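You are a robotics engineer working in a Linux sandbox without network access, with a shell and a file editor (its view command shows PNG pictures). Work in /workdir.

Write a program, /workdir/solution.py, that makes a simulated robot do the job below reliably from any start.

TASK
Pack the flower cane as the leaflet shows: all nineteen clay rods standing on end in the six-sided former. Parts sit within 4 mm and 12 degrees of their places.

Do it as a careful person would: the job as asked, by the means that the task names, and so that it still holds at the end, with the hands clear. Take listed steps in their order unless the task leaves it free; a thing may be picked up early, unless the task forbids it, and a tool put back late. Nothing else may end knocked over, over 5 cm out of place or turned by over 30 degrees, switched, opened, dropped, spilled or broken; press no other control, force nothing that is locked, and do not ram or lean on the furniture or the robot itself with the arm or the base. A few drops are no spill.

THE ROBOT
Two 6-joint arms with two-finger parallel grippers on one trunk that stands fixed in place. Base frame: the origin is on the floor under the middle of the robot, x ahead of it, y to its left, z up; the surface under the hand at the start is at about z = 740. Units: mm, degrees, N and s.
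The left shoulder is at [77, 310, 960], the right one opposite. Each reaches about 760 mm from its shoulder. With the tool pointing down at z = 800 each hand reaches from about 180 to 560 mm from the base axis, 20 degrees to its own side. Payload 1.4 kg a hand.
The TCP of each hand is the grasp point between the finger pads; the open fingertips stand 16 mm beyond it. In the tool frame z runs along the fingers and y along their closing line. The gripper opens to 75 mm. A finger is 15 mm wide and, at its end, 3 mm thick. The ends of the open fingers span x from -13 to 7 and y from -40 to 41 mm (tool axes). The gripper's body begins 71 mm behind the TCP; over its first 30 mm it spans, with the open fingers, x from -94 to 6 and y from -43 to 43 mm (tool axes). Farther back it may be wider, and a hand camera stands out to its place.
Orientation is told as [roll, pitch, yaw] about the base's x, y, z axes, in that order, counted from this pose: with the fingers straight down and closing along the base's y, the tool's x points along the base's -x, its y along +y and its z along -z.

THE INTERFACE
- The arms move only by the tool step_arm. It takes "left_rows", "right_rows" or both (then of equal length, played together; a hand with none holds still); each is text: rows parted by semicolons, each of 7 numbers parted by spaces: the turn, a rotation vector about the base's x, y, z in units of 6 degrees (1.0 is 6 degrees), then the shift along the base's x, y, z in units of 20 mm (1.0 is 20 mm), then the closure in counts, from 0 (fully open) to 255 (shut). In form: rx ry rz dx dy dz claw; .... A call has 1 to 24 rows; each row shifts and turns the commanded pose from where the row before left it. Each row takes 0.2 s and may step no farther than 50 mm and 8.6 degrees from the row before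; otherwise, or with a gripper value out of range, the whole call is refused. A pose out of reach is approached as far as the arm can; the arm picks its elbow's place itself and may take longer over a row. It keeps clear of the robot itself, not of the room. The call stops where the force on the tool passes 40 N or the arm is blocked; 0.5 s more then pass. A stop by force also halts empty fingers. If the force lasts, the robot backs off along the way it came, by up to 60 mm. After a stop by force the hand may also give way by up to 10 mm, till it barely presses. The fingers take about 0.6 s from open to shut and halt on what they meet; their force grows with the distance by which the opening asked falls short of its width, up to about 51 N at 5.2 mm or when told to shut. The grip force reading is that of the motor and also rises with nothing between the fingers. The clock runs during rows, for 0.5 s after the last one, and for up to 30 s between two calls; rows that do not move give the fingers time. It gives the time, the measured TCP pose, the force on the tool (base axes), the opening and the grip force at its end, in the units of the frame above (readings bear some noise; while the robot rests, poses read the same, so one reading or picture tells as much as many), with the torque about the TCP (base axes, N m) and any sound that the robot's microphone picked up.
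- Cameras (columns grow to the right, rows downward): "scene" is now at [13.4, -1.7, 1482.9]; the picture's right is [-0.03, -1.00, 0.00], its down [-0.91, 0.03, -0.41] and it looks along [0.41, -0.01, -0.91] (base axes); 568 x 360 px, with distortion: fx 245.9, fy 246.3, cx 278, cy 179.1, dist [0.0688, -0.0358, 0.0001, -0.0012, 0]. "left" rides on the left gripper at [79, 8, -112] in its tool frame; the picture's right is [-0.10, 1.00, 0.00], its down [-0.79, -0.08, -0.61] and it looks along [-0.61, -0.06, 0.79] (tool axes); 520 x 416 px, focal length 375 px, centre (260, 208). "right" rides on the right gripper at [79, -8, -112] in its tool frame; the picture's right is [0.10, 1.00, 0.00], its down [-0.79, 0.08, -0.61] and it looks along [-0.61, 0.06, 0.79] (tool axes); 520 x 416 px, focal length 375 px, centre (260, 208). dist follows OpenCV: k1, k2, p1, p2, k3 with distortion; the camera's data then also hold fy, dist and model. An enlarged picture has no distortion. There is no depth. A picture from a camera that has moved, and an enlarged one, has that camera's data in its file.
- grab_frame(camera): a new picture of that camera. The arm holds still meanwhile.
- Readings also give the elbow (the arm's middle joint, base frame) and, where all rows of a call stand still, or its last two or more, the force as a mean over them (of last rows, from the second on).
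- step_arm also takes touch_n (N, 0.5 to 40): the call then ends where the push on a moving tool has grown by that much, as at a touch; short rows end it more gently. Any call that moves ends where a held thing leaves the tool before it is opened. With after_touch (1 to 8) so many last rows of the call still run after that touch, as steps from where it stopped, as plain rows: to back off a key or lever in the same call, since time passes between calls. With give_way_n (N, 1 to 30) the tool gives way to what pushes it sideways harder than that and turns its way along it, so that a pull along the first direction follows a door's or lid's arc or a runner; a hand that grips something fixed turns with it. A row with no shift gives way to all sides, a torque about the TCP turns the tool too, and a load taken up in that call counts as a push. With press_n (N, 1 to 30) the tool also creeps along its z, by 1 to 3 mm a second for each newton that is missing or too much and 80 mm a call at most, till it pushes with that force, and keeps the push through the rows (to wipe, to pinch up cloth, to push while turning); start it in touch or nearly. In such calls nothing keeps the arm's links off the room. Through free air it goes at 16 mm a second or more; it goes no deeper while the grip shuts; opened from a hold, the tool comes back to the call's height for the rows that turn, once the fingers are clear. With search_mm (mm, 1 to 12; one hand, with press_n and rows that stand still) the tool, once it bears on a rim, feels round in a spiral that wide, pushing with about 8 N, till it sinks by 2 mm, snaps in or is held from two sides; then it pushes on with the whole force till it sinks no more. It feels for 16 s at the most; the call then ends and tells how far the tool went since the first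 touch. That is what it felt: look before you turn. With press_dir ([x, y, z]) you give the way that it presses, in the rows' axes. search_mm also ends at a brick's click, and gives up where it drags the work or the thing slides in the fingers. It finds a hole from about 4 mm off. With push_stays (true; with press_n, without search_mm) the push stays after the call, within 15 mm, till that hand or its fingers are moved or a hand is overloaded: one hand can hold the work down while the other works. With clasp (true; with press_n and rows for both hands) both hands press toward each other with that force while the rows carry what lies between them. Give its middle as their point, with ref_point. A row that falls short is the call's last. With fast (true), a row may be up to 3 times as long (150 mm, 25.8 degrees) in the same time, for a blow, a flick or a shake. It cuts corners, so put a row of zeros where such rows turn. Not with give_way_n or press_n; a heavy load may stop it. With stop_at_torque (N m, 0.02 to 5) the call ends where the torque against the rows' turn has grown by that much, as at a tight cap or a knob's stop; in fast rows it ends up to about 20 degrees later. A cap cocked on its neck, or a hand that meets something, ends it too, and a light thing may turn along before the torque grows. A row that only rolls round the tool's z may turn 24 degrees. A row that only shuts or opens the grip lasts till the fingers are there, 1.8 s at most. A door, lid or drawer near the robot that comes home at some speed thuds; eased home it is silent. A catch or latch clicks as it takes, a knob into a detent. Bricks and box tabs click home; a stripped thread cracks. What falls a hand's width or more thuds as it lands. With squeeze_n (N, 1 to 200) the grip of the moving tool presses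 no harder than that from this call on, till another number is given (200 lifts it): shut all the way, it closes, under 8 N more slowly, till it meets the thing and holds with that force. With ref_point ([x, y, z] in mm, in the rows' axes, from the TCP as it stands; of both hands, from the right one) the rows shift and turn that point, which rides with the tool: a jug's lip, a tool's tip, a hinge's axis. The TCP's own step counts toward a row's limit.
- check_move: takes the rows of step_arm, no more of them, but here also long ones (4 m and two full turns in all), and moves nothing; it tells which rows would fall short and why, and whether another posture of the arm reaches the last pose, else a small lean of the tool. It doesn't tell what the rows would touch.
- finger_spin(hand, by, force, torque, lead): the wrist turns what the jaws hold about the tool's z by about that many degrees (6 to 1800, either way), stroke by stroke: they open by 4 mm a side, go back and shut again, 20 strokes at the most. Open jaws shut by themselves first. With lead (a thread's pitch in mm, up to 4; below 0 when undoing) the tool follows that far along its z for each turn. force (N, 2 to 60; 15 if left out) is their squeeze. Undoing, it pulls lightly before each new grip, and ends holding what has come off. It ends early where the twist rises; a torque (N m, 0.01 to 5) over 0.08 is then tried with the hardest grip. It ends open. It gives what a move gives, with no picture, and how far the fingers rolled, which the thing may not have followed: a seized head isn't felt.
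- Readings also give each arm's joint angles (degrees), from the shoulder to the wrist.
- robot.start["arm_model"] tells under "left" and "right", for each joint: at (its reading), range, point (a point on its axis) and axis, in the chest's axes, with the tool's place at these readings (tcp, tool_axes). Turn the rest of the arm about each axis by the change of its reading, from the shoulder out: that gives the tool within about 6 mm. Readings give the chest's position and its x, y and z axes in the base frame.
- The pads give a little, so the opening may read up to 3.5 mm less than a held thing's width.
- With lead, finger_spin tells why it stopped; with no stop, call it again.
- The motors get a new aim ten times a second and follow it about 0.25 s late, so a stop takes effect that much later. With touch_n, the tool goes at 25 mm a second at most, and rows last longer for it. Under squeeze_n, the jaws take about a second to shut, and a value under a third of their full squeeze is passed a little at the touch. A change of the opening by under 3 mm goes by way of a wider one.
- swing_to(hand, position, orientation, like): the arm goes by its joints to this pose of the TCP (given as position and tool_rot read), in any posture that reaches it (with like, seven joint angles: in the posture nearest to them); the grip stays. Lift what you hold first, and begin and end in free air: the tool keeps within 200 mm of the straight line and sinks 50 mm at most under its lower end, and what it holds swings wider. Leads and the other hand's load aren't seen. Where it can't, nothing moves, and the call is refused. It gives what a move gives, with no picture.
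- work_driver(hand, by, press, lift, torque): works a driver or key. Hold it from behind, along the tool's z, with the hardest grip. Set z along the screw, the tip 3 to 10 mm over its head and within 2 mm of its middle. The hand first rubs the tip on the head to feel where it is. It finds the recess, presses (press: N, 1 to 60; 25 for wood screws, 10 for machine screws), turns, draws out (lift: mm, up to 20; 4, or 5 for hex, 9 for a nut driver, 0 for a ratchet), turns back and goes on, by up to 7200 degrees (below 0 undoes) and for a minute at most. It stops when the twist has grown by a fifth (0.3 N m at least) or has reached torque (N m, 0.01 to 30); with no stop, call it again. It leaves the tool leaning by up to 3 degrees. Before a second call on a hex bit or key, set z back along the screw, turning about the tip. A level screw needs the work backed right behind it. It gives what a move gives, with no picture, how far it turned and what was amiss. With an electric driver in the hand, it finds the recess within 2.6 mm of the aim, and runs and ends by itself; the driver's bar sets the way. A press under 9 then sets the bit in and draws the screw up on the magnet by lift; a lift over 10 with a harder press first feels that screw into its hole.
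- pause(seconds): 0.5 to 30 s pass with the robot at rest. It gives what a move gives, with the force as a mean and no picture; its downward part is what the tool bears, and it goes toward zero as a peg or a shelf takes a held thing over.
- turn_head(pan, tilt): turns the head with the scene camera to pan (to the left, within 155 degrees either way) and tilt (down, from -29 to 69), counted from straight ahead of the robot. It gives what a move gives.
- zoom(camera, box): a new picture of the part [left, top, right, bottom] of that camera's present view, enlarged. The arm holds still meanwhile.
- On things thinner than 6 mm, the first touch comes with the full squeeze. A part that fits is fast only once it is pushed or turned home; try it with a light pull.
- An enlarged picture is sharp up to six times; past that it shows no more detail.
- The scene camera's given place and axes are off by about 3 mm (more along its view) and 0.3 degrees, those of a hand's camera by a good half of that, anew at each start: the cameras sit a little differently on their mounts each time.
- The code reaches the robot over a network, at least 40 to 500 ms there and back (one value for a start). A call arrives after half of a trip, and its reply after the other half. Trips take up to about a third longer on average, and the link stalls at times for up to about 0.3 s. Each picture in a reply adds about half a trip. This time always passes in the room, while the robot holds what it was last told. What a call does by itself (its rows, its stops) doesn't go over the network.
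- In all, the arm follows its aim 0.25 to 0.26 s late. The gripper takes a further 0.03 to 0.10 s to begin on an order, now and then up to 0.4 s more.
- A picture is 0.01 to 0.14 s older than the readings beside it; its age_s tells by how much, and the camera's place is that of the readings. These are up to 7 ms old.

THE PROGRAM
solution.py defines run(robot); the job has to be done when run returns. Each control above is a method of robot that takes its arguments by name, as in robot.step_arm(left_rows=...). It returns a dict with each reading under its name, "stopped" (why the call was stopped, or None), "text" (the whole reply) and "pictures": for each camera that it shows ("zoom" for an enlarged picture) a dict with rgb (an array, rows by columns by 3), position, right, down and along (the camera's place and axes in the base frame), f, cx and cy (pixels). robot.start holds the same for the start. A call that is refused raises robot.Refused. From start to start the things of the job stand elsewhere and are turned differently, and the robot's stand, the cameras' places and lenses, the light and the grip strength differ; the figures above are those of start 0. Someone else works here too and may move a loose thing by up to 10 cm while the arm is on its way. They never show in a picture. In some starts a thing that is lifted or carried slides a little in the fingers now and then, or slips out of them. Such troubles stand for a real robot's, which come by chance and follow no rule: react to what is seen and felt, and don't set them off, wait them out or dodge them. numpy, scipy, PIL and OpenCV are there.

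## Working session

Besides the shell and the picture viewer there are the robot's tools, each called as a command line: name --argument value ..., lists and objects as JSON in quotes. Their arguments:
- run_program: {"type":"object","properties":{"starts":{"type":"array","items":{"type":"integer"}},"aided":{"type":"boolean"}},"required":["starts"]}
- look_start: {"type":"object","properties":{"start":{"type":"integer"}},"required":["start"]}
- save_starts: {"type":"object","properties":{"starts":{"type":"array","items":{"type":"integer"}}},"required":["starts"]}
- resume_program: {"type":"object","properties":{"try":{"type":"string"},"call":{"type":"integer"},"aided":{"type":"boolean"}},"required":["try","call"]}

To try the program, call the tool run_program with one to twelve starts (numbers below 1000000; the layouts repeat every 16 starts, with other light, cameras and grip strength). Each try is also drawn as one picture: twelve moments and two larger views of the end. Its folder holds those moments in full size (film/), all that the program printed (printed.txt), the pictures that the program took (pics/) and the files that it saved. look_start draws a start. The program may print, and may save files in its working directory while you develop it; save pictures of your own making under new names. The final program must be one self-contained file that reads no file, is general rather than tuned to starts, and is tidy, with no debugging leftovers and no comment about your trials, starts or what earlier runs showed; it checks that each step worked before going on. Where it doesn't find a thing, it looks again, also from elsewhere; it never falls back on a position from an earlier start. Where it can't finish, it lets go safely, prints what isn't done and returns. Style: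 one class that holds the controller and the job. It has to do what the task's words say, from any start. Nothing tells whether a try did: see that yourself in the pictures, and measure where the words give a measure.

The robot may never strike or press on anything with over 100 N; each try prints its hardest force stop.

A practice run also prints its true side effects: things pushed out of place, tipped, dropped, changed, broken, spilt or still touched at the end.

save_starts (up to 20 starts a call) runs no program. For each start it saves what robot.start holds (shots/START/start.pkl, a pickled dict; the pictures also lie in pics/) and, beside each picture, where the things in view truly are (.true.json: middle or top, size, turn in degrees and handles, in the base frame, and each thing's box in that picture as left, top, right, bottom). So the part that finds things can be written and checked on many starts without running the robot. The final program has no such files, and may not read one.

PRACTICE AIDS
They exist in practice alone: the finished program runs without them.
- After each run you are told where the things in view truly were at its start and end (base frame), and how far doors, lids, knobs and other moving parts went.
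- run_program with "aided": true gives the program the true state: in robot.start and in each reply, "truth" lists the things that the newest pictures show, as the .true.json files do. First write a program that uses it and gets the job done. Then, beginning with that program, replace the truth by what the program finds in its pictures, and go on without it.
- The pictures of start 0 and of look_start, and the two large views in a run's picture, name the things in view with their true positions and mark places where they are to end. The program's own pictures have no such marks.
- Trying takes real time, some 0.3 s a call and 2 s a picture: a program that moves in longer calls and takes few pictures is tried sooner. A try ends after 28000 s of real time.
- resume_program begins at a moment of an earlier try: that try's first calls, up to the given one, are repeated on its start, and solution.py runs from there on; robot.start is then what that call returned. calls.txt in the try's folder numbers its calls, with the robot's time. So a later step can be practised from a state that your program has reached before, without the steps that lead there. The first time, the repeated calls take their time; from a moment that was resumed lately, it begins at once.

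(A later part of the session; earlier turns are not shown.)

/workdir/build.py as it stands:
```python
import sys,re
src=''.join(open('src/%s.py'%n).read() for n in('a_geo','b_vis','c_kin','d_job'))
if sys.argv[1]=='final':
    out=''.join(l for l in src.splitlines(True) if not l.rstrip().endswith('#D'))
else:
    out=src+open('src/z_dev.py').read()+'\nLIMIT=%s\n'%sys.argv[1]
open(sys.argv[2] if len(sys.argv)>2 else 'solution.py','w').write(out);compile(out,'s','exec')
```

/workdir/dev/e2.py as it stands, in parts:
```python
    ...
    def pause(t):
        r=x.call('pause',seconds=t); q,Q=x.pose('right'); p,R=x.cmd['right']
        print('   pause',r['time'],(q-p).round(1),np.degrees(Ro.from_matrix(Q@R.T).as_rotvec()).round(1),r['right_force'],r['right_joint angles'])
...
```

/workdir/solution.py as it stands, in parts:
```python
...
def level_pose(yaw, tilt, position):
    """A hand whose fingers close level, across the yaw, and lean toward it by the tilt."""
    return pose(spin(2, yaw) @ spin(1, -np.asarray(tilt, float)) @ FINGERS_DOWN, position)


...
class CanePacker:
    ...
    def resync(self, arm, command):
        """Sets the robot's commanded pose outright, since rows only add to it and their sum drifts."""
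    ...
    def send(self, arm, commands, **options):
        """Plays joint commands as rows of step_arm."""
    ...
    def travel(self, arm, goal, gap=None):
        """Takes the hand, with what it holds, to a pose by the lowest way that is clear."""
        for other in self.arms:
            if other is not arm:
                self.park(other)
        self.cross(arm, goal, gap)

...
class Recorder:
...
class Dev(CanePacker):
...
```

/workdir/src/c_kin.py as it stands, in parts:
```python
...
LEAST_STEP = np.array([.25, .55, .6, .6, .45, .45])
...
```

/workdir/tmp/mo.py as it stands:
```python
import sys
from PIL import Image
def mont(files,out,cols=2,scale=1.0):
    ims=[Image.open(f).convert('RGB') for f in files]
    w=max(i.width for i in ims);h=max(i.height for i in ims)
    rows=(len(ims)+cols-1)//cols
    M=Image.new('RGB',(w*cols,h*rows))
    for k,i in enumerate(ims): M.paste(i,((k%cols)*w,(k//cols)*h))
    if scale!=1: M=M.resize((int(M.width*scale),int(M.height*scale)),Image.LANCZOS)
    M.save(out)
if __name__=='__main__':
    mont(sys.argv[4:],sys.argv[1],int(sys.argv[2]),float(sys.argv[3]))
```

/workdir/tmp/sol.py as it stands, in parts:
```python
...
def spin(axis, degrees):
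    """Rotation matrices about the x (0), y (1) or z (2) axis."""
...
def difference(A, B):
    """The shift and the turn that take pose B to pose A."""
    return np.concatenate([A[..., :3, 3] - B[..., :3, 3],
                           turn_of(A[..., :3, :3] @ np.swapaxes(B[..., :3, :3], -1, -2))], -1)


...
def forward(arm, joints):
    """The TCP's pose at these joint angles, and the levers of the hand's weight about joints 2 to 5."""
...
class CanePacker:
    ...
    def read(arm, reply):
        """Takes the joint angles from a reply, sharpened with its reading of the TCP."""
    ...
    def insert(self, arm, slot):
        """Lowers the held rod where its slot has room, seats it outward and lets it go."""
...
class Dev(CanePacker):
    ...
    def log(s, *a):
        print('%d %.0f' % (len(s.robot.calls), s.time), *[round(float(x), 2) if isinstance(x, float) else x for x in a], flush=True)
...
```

```bash
cd /workdir && ls runs/018_start162/pics/*.png | grep -v 000_ | sed -n '14,16p;61,63p' | tr '\n' ' ' > tmp/o1.txt; python tmp/mo.py tmp/m.png 3 0.9 $(cat tmp/o1.txt)
```

```text
(no output)
```

View /workdir/tmp/m.png

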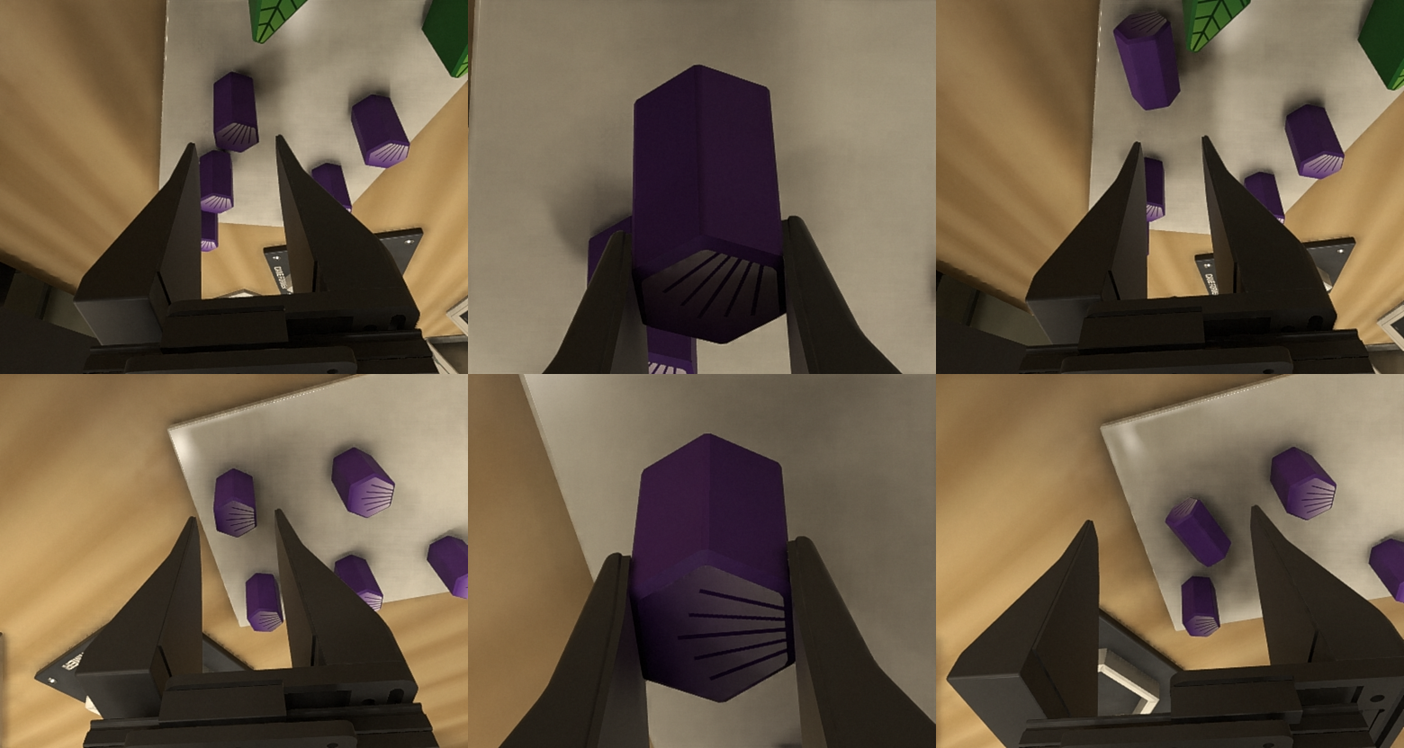

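```bash
cd /workdir && python - <<'E'
exec(open('tmp/sol.py').read())
import glob
for f in sorted(glob.glob('runs/015*/log.pkl')):
    st,calls,_,_=pickle.load(open(f,'rb'));last=None;C=[];O=[]
    for n,k,r in calls:
        if n=='step_arm' and 'squeeze_n' in k:
            s='left' if 'left_rows' in k else 'right';d=r[s+'_position']-np.array(last[s+'_position'])
            (C if k[s+'_rows'].endswith('255') else O).append(np.r_[d,r['time']-last['time']])
        if 'left_position' in r:last=r
    print(f[5:17],'close',np.mean(C,0),np.std(C,0),'open',np.mean(O,0),np.std(O,0))
# accuracy of moves in run 018
for f in sorted(glob.glob('runs/018*/drop.pkl')):
    out,moves=pickle.load(open(f,'rb'))
    run=np.array([m[1] for m in moves]);err=np.array([m[5] for m in moves]);lag=np.array([m[4] for m in moves])
    print(f[5:17])
    for j in range(6):
        s=''
        for lo,hi in((-99,-5),(-5,-LEAST_STEP[j]),(-LEAST_STEP[j],-.001),(-.001,.001),(.001,LEAST_STEP[j]),(LEAST_STEP[j],5),(5,99)):
            k=(run[:,j]>lo)&(run[:,j]<=hi)
            s+=' | %3d e%5.2f±%.2f l%5.2f'%(k.sum(),err[k,j].mean(),err[k,j].std(),lag[k,j].mean()) if k.sum()>2 else ' |'+' '*23
        print(j+1,s)
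E
```

```text
015_start162 close [-0.3  -0.07 -0.66  2.63] [0.47 0.55 1.01 0.24] open [ 0.21 -0.06 -0.24  2.12] [0.77 0.84 1.73 0.22]
015_start164 close [-0.16  0.16 -0.49  2.36] [0.6  0.48 0.64 0.11] open [ 0.2   0.08 -0.6   1.8 ] [0.57 0.49 1.79 0.31]
015_start170 close [-0.24  0.15 -0.68  2.3 ] [0.27 0.33 0.74 0.2 ] open [-0.09  0.19 -0.73  1.5 ] [0.68 0.49 1.19 0.14]
015_start175 close [-0.23 -0.01 -0.3   2.39] [0.96 0.49 0.93 0.22] open [-0.    0.12 -0.66  1.84] [0.66 0.51 2.17 0.39]
018_start162Traceback (most recent call last):
  File "<stdin>", line 18, in <module>
NameError: name 'LEAST_STEP' is not defined
```

```bash
cd /workdir && python build.py 19 tmp/sol.py && cat > tmp/t_acc.py <<'E'
exec(open('tmp/sol.py').read())
import glob,sys
moves=[]
for f in sorted(glob.glob('runs/%s*/drop.pkl'%sys.argv[1])): moves+=pickle.load(open(f,'rb'))[1]
for f in sorted(glob.glob('runs/%s*/log.pkl'%sys.argv[1])): moves+=pickle.load(open(f,'rb'))[2]
moves=[m for m in moves if m[6]]
run=np.array([m[1] for m in moves]);err=np.array([m[5] for m in moves]);lag=np.array([m[4] for m in moves])
for j in range(6):
    s=''
    for lo,hi in((-199,-5),(-5,-LEAST_STEP[j]),(-LEAST_STEP[j],-.001),(-.001,.001),(.001,LEAST_STEP[j]),(LEAST_STEP[j],5),(5,199)):
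        k=(run[:,j]>lo)&(run[:,j]<=hi)
        s+='|%3d %5.2f±%.2f %5.2f±%.2f'%(k.sum(),err[k,j].mean(),err[k,j].std(),lag[k,j].mean(),lag[k,j].std()) if k.sum()>2 else '|'+' '*25
    print(j+1,s)
E
python tmp/t_acc.py 018
```

```text
1 | 60  0.02±0.13 -0.34±0.12|100 -0.03±0.11 -0.38±0.09|100 -0.03±0.09 -0.37±0.09|840  0.00±0.09  0.01±0.13|132 -0.01±0.09  0.36±0.10|115  0.03±0.12  0.41±0.10| 53 -0.05±0.14  0.35±0.11
2 |  5  0.13±0.49 -1.27±0.35|433  0.01±0.23 -1.57±0.25|                         |114  0.01±0.13  0.06±0.70|  3 -1.11±0.65  0.19±0.62|778 -0.01±0.18  1.18±0.19| 67  0.06±0.25  1.18±0.22
3 | 16 -0.16±0.26 -1.07±0.23|149  0.01±0.31 -0.93±0.27| 61  0.15±0.26 -0.79±0.23|910  0.01±0.10  0.01±0.27|  3 -0.58±0.39  0.23±0.44|199 -0.02±0.35  0.61±0.33| 62  0.06±0.29  0.62±0.22
4 | 82 -0.17±0.28 -0.79±0.26|758  0.02±0.30 -0.63±0.28|                         | 76  0.06±0.11 -0.22±0.25|                         |459 -0.00±0.29  0.59±0.27| 24  0.08±0.21  0.69±0.18
5 | 48  0.02±0.22 -0.70±0.17|193 -0.00±0.21 -0.75±0.20|192  0.08±0.18 -0.65±0.18|546 -0.00±0.07 -0.03±0.36|174 -0.04±0.19  0.63±0.16|184  0.01±0.16  0.69±0.15| 63 -0.02±0.21  0.66±0.18
6 | 40  0.05±0.17 -0.53±0.15|258 -0.00±0.17 -0.58±0.15|190  0.06±0.18 -0.51±0.18|405 -0.00±0.06  0.01±0.26|192 -0.03±0.14  0.51±0.15|262  0.01±0.17  0.57±0.16| 53 -0.06±0.18  0.48±0.16
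```

```bash
cd /workdir && cat tmp/plot.py; cat > tmp/t_rip.py <<'E'
exec(open('tmp/sol.py').read())
import glob,sys
sys.path.insert(0,'tmp');from plot import *
ims=[]
for f in sorted(glob.glob('runs/018*/drop.pkl')):
    moves=pickle.load(open(f,'rb'))[1][8:]
    run=np.array([m[1] for m in moves]);lag=np.array([m[4] for m in moves]);q=np.array([m[7]-m[5] for m in moves])
    for j in (1,2,3):
        im=np.full((250,520,3),255,np.uint8);lo,hi=np.percentile(q[:,j],[2,98])
        for a,b,r in zip(q[:,j],lag[:,j],run[:,j]):
            if abs(r)>LEAST_STEP[j]: cv2.circle(im,(int((a-lo)/(hi-lo)*500+10),int(125-b*55)),2,(0,0,255) if r>0 else (255,0,0),-1)
        cv2.putText(im,'J%d %.1f..%.1f'%(j+1,lo,hi),(5,15),0,.5,(0,0,0));ims.append(im)
cv2.imwrite('tmp/m.png',np.vstack([np.hstack(ims[i:i+3]) for i in range(0,12,3)]))
E
python tmp/t_rip.py
```

```text
import numpy as np,cv2
def plot(series,w=520,h=360,title=''):
    im=np.full((h,w,3),255,np.uint8)
    X=np.concatenate([np.asarray(s[0],float) for s in series]);Y=np.concatenate([np.asarray(s[1],float) for s in series])
    x0,x1,y0,y1=np.nanmin(X),np.nanmax(X)+1e-9,np.nanmin(Y),np.nanmax(Y)+1e-9
    f=lambda x,y:(int(45+(x-x0)/(x1-x0)*(w-55)),int(h-25-(y-y0)/(y1-y0)*(h-45)))
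    for v in np.linspace(y0,y1,6):
        cv2.line(im,f(x0,v),f(x1,v),(225,225,225));cv2.putText(im,'%.2f'%v,(0,f(x0,v)[1]+4),0,.38,(0,0,0))
    for v in np.linspace(x0,x1,6):
        cv2.line(im,f(v,y0),f(v,y1),(225,225,225));cv2.putText(im,'%.2f'%v,(f(v,y0)[0]-18,h-8),0,.38,(0,0,0))
    for s,c in zip(series,[(220,0,0),(0,140,0),(0,0,220),(200,120,0),(150,0,150),(0,150,150)]*5):
        P=[f(a,b) for a,b in zip(s[0],s[1]) if np.isfinite(b)]
        for a in P: cv2.circle(im,a,2,c,-1)
        if len(s)<3:
            for a,b in zip(P,P[1:]): cv2.line(im,a,b,c,1,cv2.LINE_AA)
    cv2.putText(im,title,(50,14),0,.5,(0,0,0));return im
def grid(ims,cols,fn):
    from PIL import Image
    while len(ims)%cols: ims.append(np.zeros_like(ims[0]))
    Image.fromarray(np.vstack([np.hstack(ims[i:i+cols]) for i in range(0,len(ims),cols)])).save(fn)
```

View /workdir/tmp/m.png

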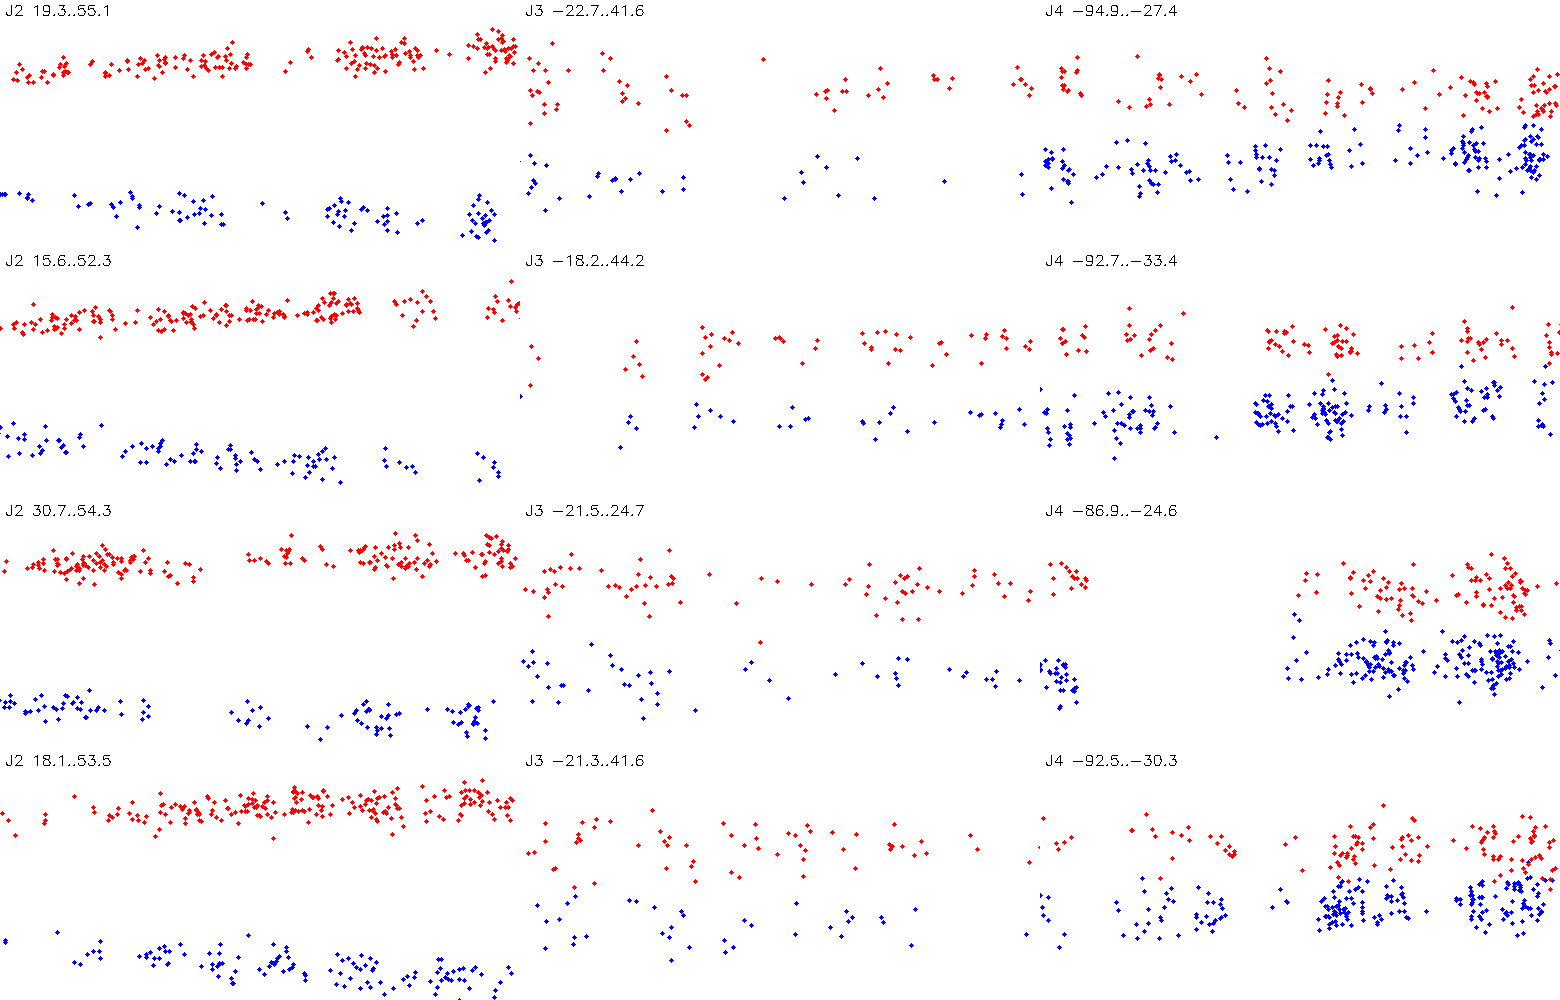

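```bash
cd /workdir && cat > tmp/t_cov.py <<'E'
exec(open('tmp/sol.py').read())
import glob,sys
arm=Record(shoulder=np.array([60.,-300,960]))
for f in sorted(glob.glob('runs/017*/hyst.pkl')):
    out,_=pickle.load(open(f,'rb'))
    for tag in('swing','slow','slowsync','long'):
        d=np.array([c-q for t,c,q,_ in out if t==tag]);D=np.array([difference(forward(arm,c)[0],forward(arm,q)[0]) for t,c,q,_ in out if t==tag])
        print(tag,d.std(0)[1:4],np.corrcoef(d[:,1:4].T)[[0,0,1],[1,2,2]],'cart',D.std(0))
for f in sorted(glob.glob('runs/018*/drop.pkl')):
    moves=pickle.load(open(f,'rb'))[1][8:]
    run=np.array([m[1] for m in moves]);lag=np.array([m[4] for m in moves]);err=np.array([m[5] for m in moves]);q=np.array([m[7] for m in moves])
    for name,k in(('all',(np.abs(run[:,1:4])>LEAST_STEP[1:4]).all(1)),('J3 idle',(run[:,2]==0)&(run[:,1]>.5)&(run[:,3]<-.5))):
        D=difference(forward(arm,q[k])[0],forward(arm,q[k]-err[k]*[0,1,1,1,0,0])[0])
        rad=(D[:,:2]*spin(2,q[k,0])[:,:2,0]).sum(1)
        print(name,k.sum(),err[k].std(0)[1:4],np.corrcoef(err[k,1:4].T)[[0,0,1],[1,2,2]],'radial %.2f z %.2f'%(rad.std(),D[:,2].std()))
    k=np.flatnonzero((run[:,2]==0)&(run[:,1]>.5)&(run[:,3]<-.5))
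    for j in(1,3): print('  J',j+1,'lag vs step',np.corrcoef(run[k,j],lag[k,j])[0,1].round(2),'serial',np.corrcoef(lag[k[1:],j],lag[k[:-1],j])[0,1].round(2),np.sort(lag[k,j])[::len(k)//12])
E
python tmp/t_cov.py; grep -n "glide\|held\|DROP" runs/018_start170/printed.txt | sed -n 60,100p | cut -c1-140
```

```text
swing [0.11 0.31 0.19] [-0.84  0.88 -0.94] cart [0.72 0.41 0.84 0.09 0.1  0.07]
slow [0.11 0.11 0.17] [-0.5   0.71 -0.59] cart [0.56 0.6  0.81 0.13 0.2  0.1 ]
slowsync [0.1  0.18 0.2 ] [-0.68  0.8  -0.9 ] cart [0.44 0.36 0.68 0.07 0.16 0.12]
long [0.1  0.17 0.16] [-0.65  0.44 -0.81] cart [0.52 0.37 0.65 0.09 0.09 0.09]
swing [0.12 0.26 0.13] [-0.88  0.9  -0.92] cart [0.7  0.42 0.63 0.11 0.1  0.1 ]
slow [0.12 0.3  0.25] [-0.67  0.61 -0.89] cart [0.72 0.48 0.99 0.09 0.15 0.07]
slowsync [0.15 0.28 0.25] [-0.79  0.71 -0.87] cart [0.67 0.67 0.8  0.08 0.19 0.11]
long [0.19 0.29 0.2 ] [-0.85  0.56 -0.84] cart [0.65 0.63 0.77 0.08 0.1  0.12]
all 82 [0.19 0.33 0.35] [-0.59  0.67 -0.7 ] radial 1.44 z 1.20
J3 idle 134 [0.17 0.09 0.27] [-0.41  0.64 -0.29] radial 1.37 z 1.09
  J 2 lag vs step -0.4 serial 0.43 [0.77 0.95 1.02 1.06 1.1  1.14 1.21 1.25 1.27 1.34 1.39 1.48 1.62]
  J 4 lag vs step 0.33 serial 0.07 [-1.31 -1.02 -0.83 -0.75 -0.7  -0.65 -0.61 -0.56 -0.53 -0.45 -0.37 -0.3  -0.05]
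all 86 [0.19 0.27 0.35] [-0.49  0.53 -0.81] radial 1.12 z 1.09
J3 idle 137 [0.16 0.05 0.24] [-0.22  0.38 -0.27] radial 1.20 z 1.05
  J 2 lag vs step -0.44 serial 0.32 [0.68 0.84 0.96 1.   1.03 1.08 1.1  1.14 1.17 1.23 1.28 1.33 1.43]
  J 4 lag vs step 0.24 serial 0.21 [-1.28 -1.04 -0.92 -0.87 -0.79 -0.72 -0.67 -0.64 -0.57 -0.54 -0.46 -0.36 -0.22]
all 91 [0.17 0.3  0.33] [-0.37  0.45 -0.68] radial 1.40 z 1.34
J3 idle 137 [0.19 0.08 0.24] [-0.48  0.57 -0.43] radial 1.25 z 1.22
  J 2 lag vs step -0.23 serial 0.15 [0.79 0.99 1.04 1.09 1.11 1.13 1.18 1.21 1.25 1.3  1.37 1.45 1.62]
  J 4 lag vs step 0.33 serial 0.14 [-1.51 -0.98 -0.9  -0.83 -0.79 -0.72 -0.66 -0.61 -0.57 -0.52 -0.47 -0.33 -0.21]
all 89 [0.22 0.36 0.33] [-0.52  0.41 -0.63] radial 1.64 z 1.37
J3 idle 146 [0.19 0.11 0.28] [-0.25  0.36 -0.3 ] radial 1.39 z 1.30
  J 2 lag vs step -0.23 serial 0.08 [0.74 1.   1.07 1.11 1.16 1.19 1.24 1.27 1.32 1.38 1.42 1.49 1.68]
  J 4 lag vs step 0.28 serial 0.15 [-1.31 -0.9  -0.81 -0.74 -0.68 -0.64 -0.58 -0.5  -0.46 -0.39 -0.3  -0.19 -0.07]
101:123 228     glide [ 0.48 -0.36  0.    0.    0.   -0.86] miss [ 1.27  1.22  1.63  0.19 -0.26  0.49]
102:124 230     glide [ 0.   -0.35  0.    0.   -0.38  0.  ] miss [ 0.27 -0.12 -1.8  -0.32  0.31  0.43]
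103:125 233     glide [ 0.    2.1   0.   -1.59  0.    0.5 ] miss [-0.07 -3.45 -2.84 -0.63  0.36  0.11]
104:126 235     glide [ 0.   -1.2   0.    1.65  0.    0.  ] miss [-1.01 -0.53 -1.1  -0.38  0.27  0.14]
105:127 237     glide [ 0.    1.77  0.   -1.17  0.31  0.  ] miss [ 1.23  0.4   1.05  0.41 -0.28  0.09]
106:130 242   held 1 0.9 57 [ 0.69 -0.46 -2.45  0.34  0.4  -0.17] gap 18.9
107:131 245     glide [ 0.    2.01  0.   -1.69  0.    0.  ] miss [-3.01  0.55 -3.09 -0.01  0.18 -0.53]
108:132 248     glide [ 0.   -0.92  0.    1.28  0.   -0.31] miss [-2.57  0.39 -2.39 -0.04  0.47 -0.29]
109:133 250     glide [ 0.    1.64  0.   -0.79  0.    0.2 ] miss [ 0.16  0.86  1.07 -0.08 -0.66 -0.53]
112:135 252 DROP centre 0 0 -4 50 [ 2.   -0.25 -7.99]
115:139 260     glide [ 0.    0.    0.   -1.17  0.    0.4 ] miss [ 2.96  0.59  1.64  0.49 -0.09 -0.7 ]
116:140 263     glide [ 0.    0.    0.   -0.68 -0.29 -0.71] miss [2.29 1.34 1.68 0.24 0.01 0.13]
117:141 265     glide [ 0.    2.2   0.   -2.31  0.   -0.33] miss [-0.01 -0.3   1.91 -0.04  0.07  0.46]
118:142 268     glide [ 0.   -2.28  0.    1.79  0.    0.42] miss [-1.93 -0.33 -2.33 -0.28  1.11  0.34]
119:143 270     glide [ 0.    2.2   0.   -1.23  0.    0.  ] miss [-1.6  -1.27 -1.45 -0.05  0.58  0.21]
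120:144 273     glide [ 0.   -1.86  0.    1.89  0.    0.48] miss [ 0.16 -0.73 -1.43  0.02  0.7   0.04]
121:145 275     glide [ 0.    2.21  0.   -1.7  -0.2   0.  ] miss [-1.35  0.89 -0.53  0.47  0.52  0.28]
122:148 280   held 1 0.96 77 [-0.31 -0.8  -1.63  0.24  0.71  1.08] gap 18.9
123:149 282     glide [ 0.4   2.44  0.   -2.86 -1.34  0.  ] miss [ 1.65  0.65  1.91  0.09 -1.4   0.77]
124:150 285     glide [ 0.   -2.1   0.7   0.    0.3   0.51] miss [-0.25  0.28 -0.19  0.19  0.07 -0.01]
125:151 287     glide [ 0.    1.67  0.   -1.3   0.   -0.37] miss [-0.8  -0.84 -0.48  0.04 -0.17  0.24]
128:153 289 DROP centre 75 35 -4 50 [ 1.35 -0.65 -9.92]
131:157 296     glide [ 0.    1.75  0.   -1.04 -0.21  0.  ] miss [-0.11  0.51 -1.6   0.17 -0.05 -0.13]
132:158 298     glide [ 0.   -1.45  0.    1.05  0.   -0.39] miss [ 2.76  0.57  3.5   0.15 -0.39  0.07]
133:159 301     glide [ 0.    1.23  0.   -1.53  0.    0.18] miss [ 0.83  0.7   0.07  0.23 -0.34  0.  ]
134:162 306   held 1 1.0 77 [ 0.97 -0.62 -3.48 -0.3   0.82  1.17] gap 18.9
135:163 308     glide [ 0.26  2.1   0.   -2.01 -0.83  0.55] miss [-0.49  0.44  0.42 -0.04 -0.73  0.33]
138:165 310 DROP centre 75 18 2 6 [ 1.21 -0.12 -8.72]
141:169 318     glide [ 0.   -0.48  0.    0.53  0.39  0.  ] miss [-0.36  0.92  0.35  0.42 -0.39 -0.09]
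142:170 321     glide [ 0.    1.76  0.   -1.47  0.2   0.  ] miss [-1.38 -2.77 -3.39 -0.16 -0.56  0.01]
143:171 323     glide [ 0.   -1.09  0.    1.46  0.    0.  ] miss [ 0.19 -1.82 -0.22 -0.24 -0.48 -0.13]
144:172 326     glide [ 0.    1.56  0.   -0.78 -0.24  0.  ] miss [-2.78 -1.87 -1.33  0.17 -0.15  0.02]
145:173 328     glide [ 0.   -1.3   0.    1.53  0.62  0.  ] miss [-0.33  0.17  0.22  0.15 -0.62 -0.02]
146:174 330     glide [ 0.    1.51  0.   -1.13  0.    0.  ] miss [-1.38 -1.59 -1.31  0.17 -0.59  0.02]
147:177 335   held 1 0.97 67 [-0.91  1.53 -3.66  0.08  0.63  0.29] gap 18.6
148:178 337     glide [ 0.    1.98  0.   -1.57  0.26  0.83] miss [-0.42 -0.34  0.59 -0.16 -0.48 -0.34]
151:180 339 DROP centre 15 0 2 6 [ 0.48 -0.21 -9.11]
154:184 345     glide [-0.67  0.59  0.    0.    0.79  1.35] miss [ 0.85 -0.9   0.8   0.14 -0.65 -0.96]
155:185 348     glide [ 0.    1.76  0.   -0.92 -0.37 -1.15] miss [-0.18  0.99  1.83  1.03 -0.49  0.22]
156:186 350     glide [ 0.   -1.85  0.    1.1   0.    0.  ] miss [-0.34  1.96 -0.23  0.57 -0.42  0.46]
157:187 352     glide [ 0.    1.62  0.   -1.63  0.23  0.32] miss [ 0.52 -0.7  -1.52  0.46 -0.85 -0.08]
```

```bash
cd /workdir && cat > dev/x4.py <<'E'

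def run(robot):
    rec = Recorder(robot); job = Dev(rec); job.snaps = []; job.snapshot = lambda: 0; job.draw = lambda *a: 0; job.log = lambda *a: 0
    for arm in job.arms: job.resync(arm, arm.reading)
    arm = job.arms[1]
    H = level_pose(50, 25, (480, -60, 850)); job.travel(arm, H, 20); out = []
    def note(tag, t=2.):
        r = rec.pause(seconds=t); job.read(arm, r)
        out.append((tag, arm.command.copy(), arm.reading.copy(), np.r_[r['right_force'], r['right_ft_torque']]))
    base = arm.reading + [0, -.2, -.1, 0, 0, 0]; job.resync(arm, base); rng = np.random.default_rng(0)
    for i in range(8): note('pause')
    for i in range(10): job.send(arm, [base]); note('zero')
    for i in range(10): job.send(arm, [base] * 6); note('zero6')
    for i in range(10): job.send(arm, [base + [.03, .1, 0, 0, 0, 0], base]); note('wiggle')
    for i in range(10): job.resync(arm, base); note('swing')
    for j, a in enumerate((.15, .6, .3, .3, .3, .3)):
        for s in (1, -1, 1, -1):
            job.send(arm, [base + s * a * np.eye(6)[j]] * 2); note('j%d' % j)
    job.resync(arm, base)
    for v in np.linspace(0, .4, 17): job.send(arm, [base + [0, v, 0, 0, 0, 0]]); note('ramp')
    pickle.dump((out, rec.calls), open('hyst.pkl', 'wb'))
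E
python build.py 19 && cat dev/x4.py >> solution.py
```

```text
(no output)
```

run_program --starts '[175]' --aided true

```text
start 175: the program ran to its end; ended at 326 s after 176 calls; force stops 0; side effects: none; picture: runs/019_start175/film.png
truly, at the start (base frame, mm): petal rod middle [452.0, 110.0, 763.0], turned -75.0 degrees; petal rod middle [430.0, 163.0, 763.0], turned -78.0 degrees; petal rod middle [407.0, 215.0, 763.0], turned -77.0 degrees; petal rod middle [521.0, 140.0, 763.0], turned -57.0 degrees; petal rod middle [499.0, 192.0, 763.0], turned -74.0 degrees; petal rod middle [476.0, 245.0, 763.0], turned -70.0 degrees; leaf rod middle [384.0, 269.0, 763.0], turned -78.0 degrees; leaf rod middle [453.0, 299.0, 763.0], turned -69.0 degrees; leaf rod middle [360.0, 323.0, 763.0], turned -78.0 degrees; leaf rod middle [430.0, -354.0, 763.0], turned -80.0 degrees; leaf rod middle [505.0, -354.0, 763.0], turned -91.0 degrees; leaf rod middle [337.0, -471.0, 757.0], turned -81.0 degrees; filler rod middle [428.0, -181.0, 763.0], turned -101.0 degrees; filler rod middle [429.0, -238.0, 763.0], turned -84.0 degrees; filler rod middle [429.0, -295.0, 763.0], turned -97.0 degrees; filler rod middle [508.0, -181.0, 763.0], turned -93.0 degrees
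truly, at the end (base frame, mm): petal rod middle [452.0, 110.0, 763.0], turned -75.0 degrees; petal rod middle [430.0, 163.0, 763.0], turned -78.0 degrees; petal rod middle [407.0, 215.0, 763.0], turned -77.0 degrees; petal rod middle [521.0, 140.0, 763.0], turned -57.0 degrees; petal rod middle [499.0, 192.0, 763.0], turned -74.0 degrees; petal rod middle [476.0, 245.0, 763.0], turned -70.0 degrees; leaf rod middle [384.0, 269.0, 763.0], turned -78.0 degrees; leaf rod middle [453.0, 299.0, 763.0], turned -69.0 degrees; leaf rod middle [360.0, 323.0, 763.0], turned -78.0 degrees; leaf rod middle [430.0, -354.0, 763.0], turned -80.0 degrees; leaf rod middle [505.0, -354.0, 763.0], turned -91.0 degrees; filler rod middle [428.0, -181.0, 763.0], turned -101.0 degrees; filler rod middle [429.0, -238.0, 763.0], turned -84.0 degrees; filler rod middle [429.0, -295.0, 763.0], turned -97.0 degrees; filler rod middle [508.0, -181.0, 763.0], turned -93.0 degrees; filler rod middle [509.0, -238.0, 763.0], turned -90.0 degrees
```

```bash
cd /workdir && python - <<'E'
import pickle,numpy as np,glob
np.set_printoptions(precision=2,suppress=True,linewidth=200)
out,calls=pickle.load(open(glob.glob('runs/019*/hyst.pkl')[0],'rb'))
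for tag in('pause','zero','zero6','wiggle','swing'):
    F=np.array([o[3] for o in out if o[0]==tag]);q=np.array([o[2] for o in out if o[0]==tag]);print(tag,F.mean(0),F.std(0),'q',np.ptp(q,axis=0))
    print('    ',F[:,0],F[:,2])
for j in range(6):
    print(j,[ (o[3],(o[1]-o[2])[j].round(2)) for o in out if o[0]=='j%d'%j][:2])
print(np.array([o[3][:3] for o in out if o[0]=='ramp']).T)
print(calls[-1][2]['text'][:600])
E
```

```text
pause [ 0.33 -0.05 -0.14  0.    0.01 -0.  ] [0.21 0.53 0.46 0.01 0.02 0.02] q [0.05 0.03 0.07 0.04 0.02 0.05]
     [ 0.3 -0.1  0.4  0.6  0.4  0.1  0.4  0.5] [-0.2  0.3 -0.5 -0.6 -0.9  0.4  0.   0.4]
zero [ 0.06 -0.2  -0.14 -0.    0.02 -0.01] [0.55 0.37 0.28 0.01 0.02 0.02] q [0.05 0.04 0.01 0.03 0.09 0.03]
     [-0.6 -0.5  0.4 -0.5 -0.3  0.7 -0.3  0.1  0.6  1. ] [-0.1 -0.2 -0.6  0.3 -0.3  0.  -0.4 -0.4  0.3  0. ]
zero6 [ 0.13 -0.14 -0.24  0.01  0.01 -0.01] [0.28 0.38 0.52 0.02 0.02 0.02] q [0.01 0.03 0.03 0.03 0.02 0.01]
     [ 0.6 -0.2 -0.2  0.5  0.3  0.1 -0.2  0.3 -0.1  0.2] [-0.4  0.4 -0.9  0.6 -0.5 -0.2  0.3 -0.8  0.  -0.9]
wiggle [-0.71 -0.13  0.11 -0.01 -0.01  0.01] [0.67 0.38 0.48 0.02 0.02 0.02] q [0.06 0.05 0.2  0.04 0.03 0.02]
     [-0.7 -0.6  0.5 -1.6 -0.2 -0.9 -0.4 -0.8 -0.4 -2. ] [ 0.   0.   0.2 -0.3  0.   0.9 -0.1  0.4 -0.8  0.8]
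swing [ 0.24 -0.16 -0.14 -0.   -0.    0.01] [0.44 0.23 0.34 0.02 0.02 0.02] q [0.02 0.02 0.06 0.04 0.04 0.01]
     [ 0.5 -0.3 -0.6  0.6  0.3  0.2  1.1  0.2  0.1  0.3] [-0.3  0.   0.2 -0.8  0.   0.  -0.6 -0.3  0.3  0.1]
0 [(array([ 0.  ,  0.2 ,  0.  , -0.01,  0.03, -0.03]), np.float64(0.05)), (array([-0.8 , -0.4 , -0.8 ,  0.01,  0.02,  0.02]), np.float64(-0.05))]
1 [(array([ 0.7 , -1.  ,  0.9 , -0.02,  0.01,  0.02]), np.float64(0.5)), (array([ 1.9 ,  1.8 ,  0.1 ,  0.  ,  0.  , -0.02]), np.float64(-0.61))]
2 [(array([ 0.  , -0.1 , -0.2 ,  0.02,  0.  ,  0.03]), np.float64(0.25)), (array([-2.3 , -1.  , -0.9 ,  0.  ,  0.01, -0.01]), np.float64(-0.29))]
3 [(array([ 0.4 ,  0.1 ,  1.5 , -0.01,  0.  , -0.02]), np.float64(0.3)), (array([-1.3 , -0.7 ,  0.  ,  0.01, -0.01,  0.  ]), np.float64(-0.33))]
4 [(array([ 1.1 ,  1.1 , -0.3 , -0.05,  0.04,  0.  ]), np.float64(0.36)), (array([0.7 , 0.6 , 0.2 , 0.03, 0.01, 0.  ]), np.float64(-0.22))]
5 [(array([-0.3 ,  0.1 , -0.3 ,  0.  ,  0.01, -0.04]), np.float64(0.21)), (array([ 0.  , -0.7 ,  0.4 , -0.01,  0.  ,  0.  ]), np.float64(-0.36))]
[[ 0.   0.1 -0.2 -1.1 -0.1 -0.5  0.4 -0.5 -0.3 -0.4  0.3 -0.2  1.   0.2  0.  -1.1 -2.6]
 [-0.5 -0.3  1.   0.1  0.8  0.5 -0.4 -0.3 -0.3 -0.6  0.2  0.3  0.5  0.  -0.2  0.3 -1.6]
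 [-0.4 -0.7  0.3 -0.7  0.2  0.4 -0.4  0.6  0.3  0.7  1.1 -0.7  1.1  0.5 -0.1 -0.1 -0.9]]
time: 326.3
left_position: [169.5, 520.6, 1009.0]
left_tool_rot: [0.1, -2.1, 41.0]
left_force: [-0.4, 0.0, 0.1]
left_mean force: [0.05, 0.16, 0.06]
left_ft_torque: [0.02, 0.0, -0.01]
left_finger_gap: 75.0
left_grasp_force: 0.1
left_joint angles: [-60.6, 1.8, 0.0, 95.9, 80.4, 89.4, -19.6]
left_elbow: [74.2, 325.3, 1224.0]
right_position: [476.3, -63.9, 863.5]
right_tool_rot: [0.1, -25.1, 49.7]
right_force: [-2.6, -1.6, -0.9]
right_mean force: [-1.76, -1.0, -0.33]
right_ft_torque: [0.0, -0.01, -0.05]
right_finger_gap: 19.8
right_grasp_force: 0.1
right_joint angles: [28.2, 36.8, 0.0, 83.2, 36.5, 
```

```bash
cd /workdir && python - <<'E'
import pickle,numpy as np,glob
np.set_printoptions(precision=2,suppress=True,linewidth=200)
out,calls=pickle.load(open(glob.glob('runs/019*/hyst.pkl')[0],'rb'))
P=[c[2] for c in calls if c[0]=='pause'];print([k for k in P[0] if 'mean' in k])
out=[(o[0],o[1],o[2],np.array(p['right_mean force']),p) for o,p in zip(out,P)]
for tag in('pause','zero','zero6','wiggle','swing'):
    F=np.array([o[3] for o in out if o[0]==tag]);print(tag,F.mean(0),F.std(0))
    print('    ',F[:,0],F[:,1],F[:,2])
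for j in range(6):
    print(j,np.array([o[3] for o in out if o[0]=='j%d'%j]).ravel())
print(np.array([o[3][:3] for o in out if o[0]=='ramp']).T)
for o in out[:12]: print(o[4]['right_position'],o[4]['right_tool_rot'],o[4]['right_joint angles'])
E
```

```text
['left_mean force', 'right_mean force']
pause [ 0.12 -0.06 -0.09] [0.1  0.08 0.09]
     [ 0.02  0.17  0.28  0.15 -0.05  0.1   0.15  0.18] [-0.19 -0.13 -0.08 -0.06 -0.01 -0.05  0.08 -0.01] [-0.06 -0.23 -0.05 -0.04 -0.22  0.04 -0.06 -0.1 ]
zero [ 0.1  -0.02 -0.04] [0.08 0.07 0.14]
     [ 0.02  0.16  0.22  0.11  0.02 -0.01  0.13  0.09  0.06  0.22] [ 0.03 -0.06 -0.02  0.05  0.06 -0.1  -0.14  0.09  0.   -0.06] [ 0.03  0.    0.08 -0.16 -0.15 -0.09 -0.02  0.23 -0.29 -0.04]
zero6 [0.08 0.02 0.04] [0.07 0.08 0.13]
     [ 0.01  0.05  0.11 -0.01  0.1   0.18  0.03  0.12  0.03  0.19] [-0.05  0.1   0.05  0.06 -0.12 -0.01  0.15  0.06 -0.08  0.05] [ 0.03  0.07  0.05  0.12  0.01 -0.3   0.08  0.2   0.02  0.14]
wiggle [-0.61 -0.27 -0.17] [0.37 0.18 0.16]
     [-0.81 -1.38 -0.16 -0.38 -0.09 -0.57 -0.61 -0.52 -0.51 -1.05] [-0.62 -0.52 -0.15 -0.15 -0.27 -0.09 -0.14 -0.12 -0.13 -0.46] [-0.11 -0.6  -0.22 -0.02 -0.1  -0.02 -0.18 -0.1  -0.15 -0.2 ]
swing [ 0.18  0.09 -0.02] [0.1  0.09 0.11]
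     [0.28 0.28 0.22 0.32 0.2  0.05 0.02 0.15 0.21 0.09] [ 0.07  0.17  0.05  0.14  0.18  0.27  0.   -0.02  0.03  0.  ] [-0.2  -0.11 -0.15  0.09  0.03  0.07  0.1   0.13 -0.12 -0.02]
0 [ 0.01 -0.01 -0.11 -0.18  0.08  0.    0.29 -0.09  0.03  0.69  0.35  0.2 ]
1 [-0.11  0.04  0.38  1.72  0.88  0.08  0.18  0.4   0.4   0.45  0.31 -0.34]
2 [ 0.43  0.27  0.12 -2.17 -1.24 -0.63  1.15  0.62  0.37 -2.23 -1.   -0.59]
3 [ 0.74  0.34  0.05 -1.54 -0.77 -0.48  0.5   0.13  0.19 -1.9  -1.13 -0.45]
4 [ 1.34  0.54  0.37  0.17  0.2   0.2   0.72  0.44  0.15 -0.26 -0.28 -0.02]
5 [-0.31 -0.13 -0.11 -0.63 -0.34 -0.16 -0.18 -0.1  -0.21  0.17 -0.17  0.01]
[[-0.2  -0.08 -0.22 -1.06 -0.13 -0.14  0.03 -0.23 -0.02  0.24  0.21  0.07  0.33  0.33  0.38 -0.6  -1.76]
 [-0.14 -0.19 -0.06 -0.22 -0.09  0.04  0.18 -0.46  0.04  0.07  0.11  0.15  0.25 -0.08  0.18 -0.44 -1.  ]
 [ 0.01 -0.16 -0.03 -0.05  0.13  0.21  0.31  0.07  0.3   0.35  0.34  0.42  0.3   0.39  0.24  0.01 -0.33]]
[475.2, -64.3, 862.9] [0.1, -24.9, 49.7] [28.2, 36.8, 0.0, 83.4, 36.5, 81.0, -19.7]
[475.2, -64.2, 862.9] [0.1, -24.9, 49.7] [28.2, 36.8, 0.0, 83.4, 36.5, 81.0, -19.7]
[475.2, -64.1, 863.0] [0.1, -24.9, 49.7] [28.2, 36.8, 0.0, 83.4, 36.5, 81.0, -19.7]
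[475.2, -64.1, 863.0] [0.1, -24.9, 49.8] [28.2, 36.8, 0.0, 83.4, 36.5, 81.0, -19.7]
[475.2, -64.1, 863.1] [0.1, -24.9, 49.8] [28.2, 36.8, 0.0, 83.4, 36.5, 81.0, -19.7]
[475.2, -64.0, 863.1] [0.1, -24.9, 49.8] [28.2, 36.8, 0.0, 83.3, 36.5, 81.0, -19.7]
[475.2, -64.0, 863.1] [0.1, -24.9, 49.8] [28.3, 36.8, 0.0, 83.3, 36.5, 81.0, -19.7]
[475.2, -63.9, 863.2] [0.1, -24.9, 49.8] [28.3, 36.8, 0.0, 83.3, 36.5, 81.0, -19.7]
[475.2, -63.9, 863.2] [0.1, -25.0, 49.8] [28.3, 36.8, 0.0, 83.3, 36.5, 81.0, -19.7]
[475.3, -63.9, 863.4] [0.1, -25.0, 49.8] [28.3, 36.8, 0.0, 83.3, 36.5, 81.0, -19.7]
[475.4, -63.9, 863.4] [0.1, -25.0, 49.8] [28.3, 36.7, 0.0, 83.3, 36.5, 81.0, -19.7]
[475.4, -63.9, 863.4] [0.1, -25.0, 49.8] [28.3, 36.7, 0.0, 83.3, 36.5, 81.0, -19.7]
```

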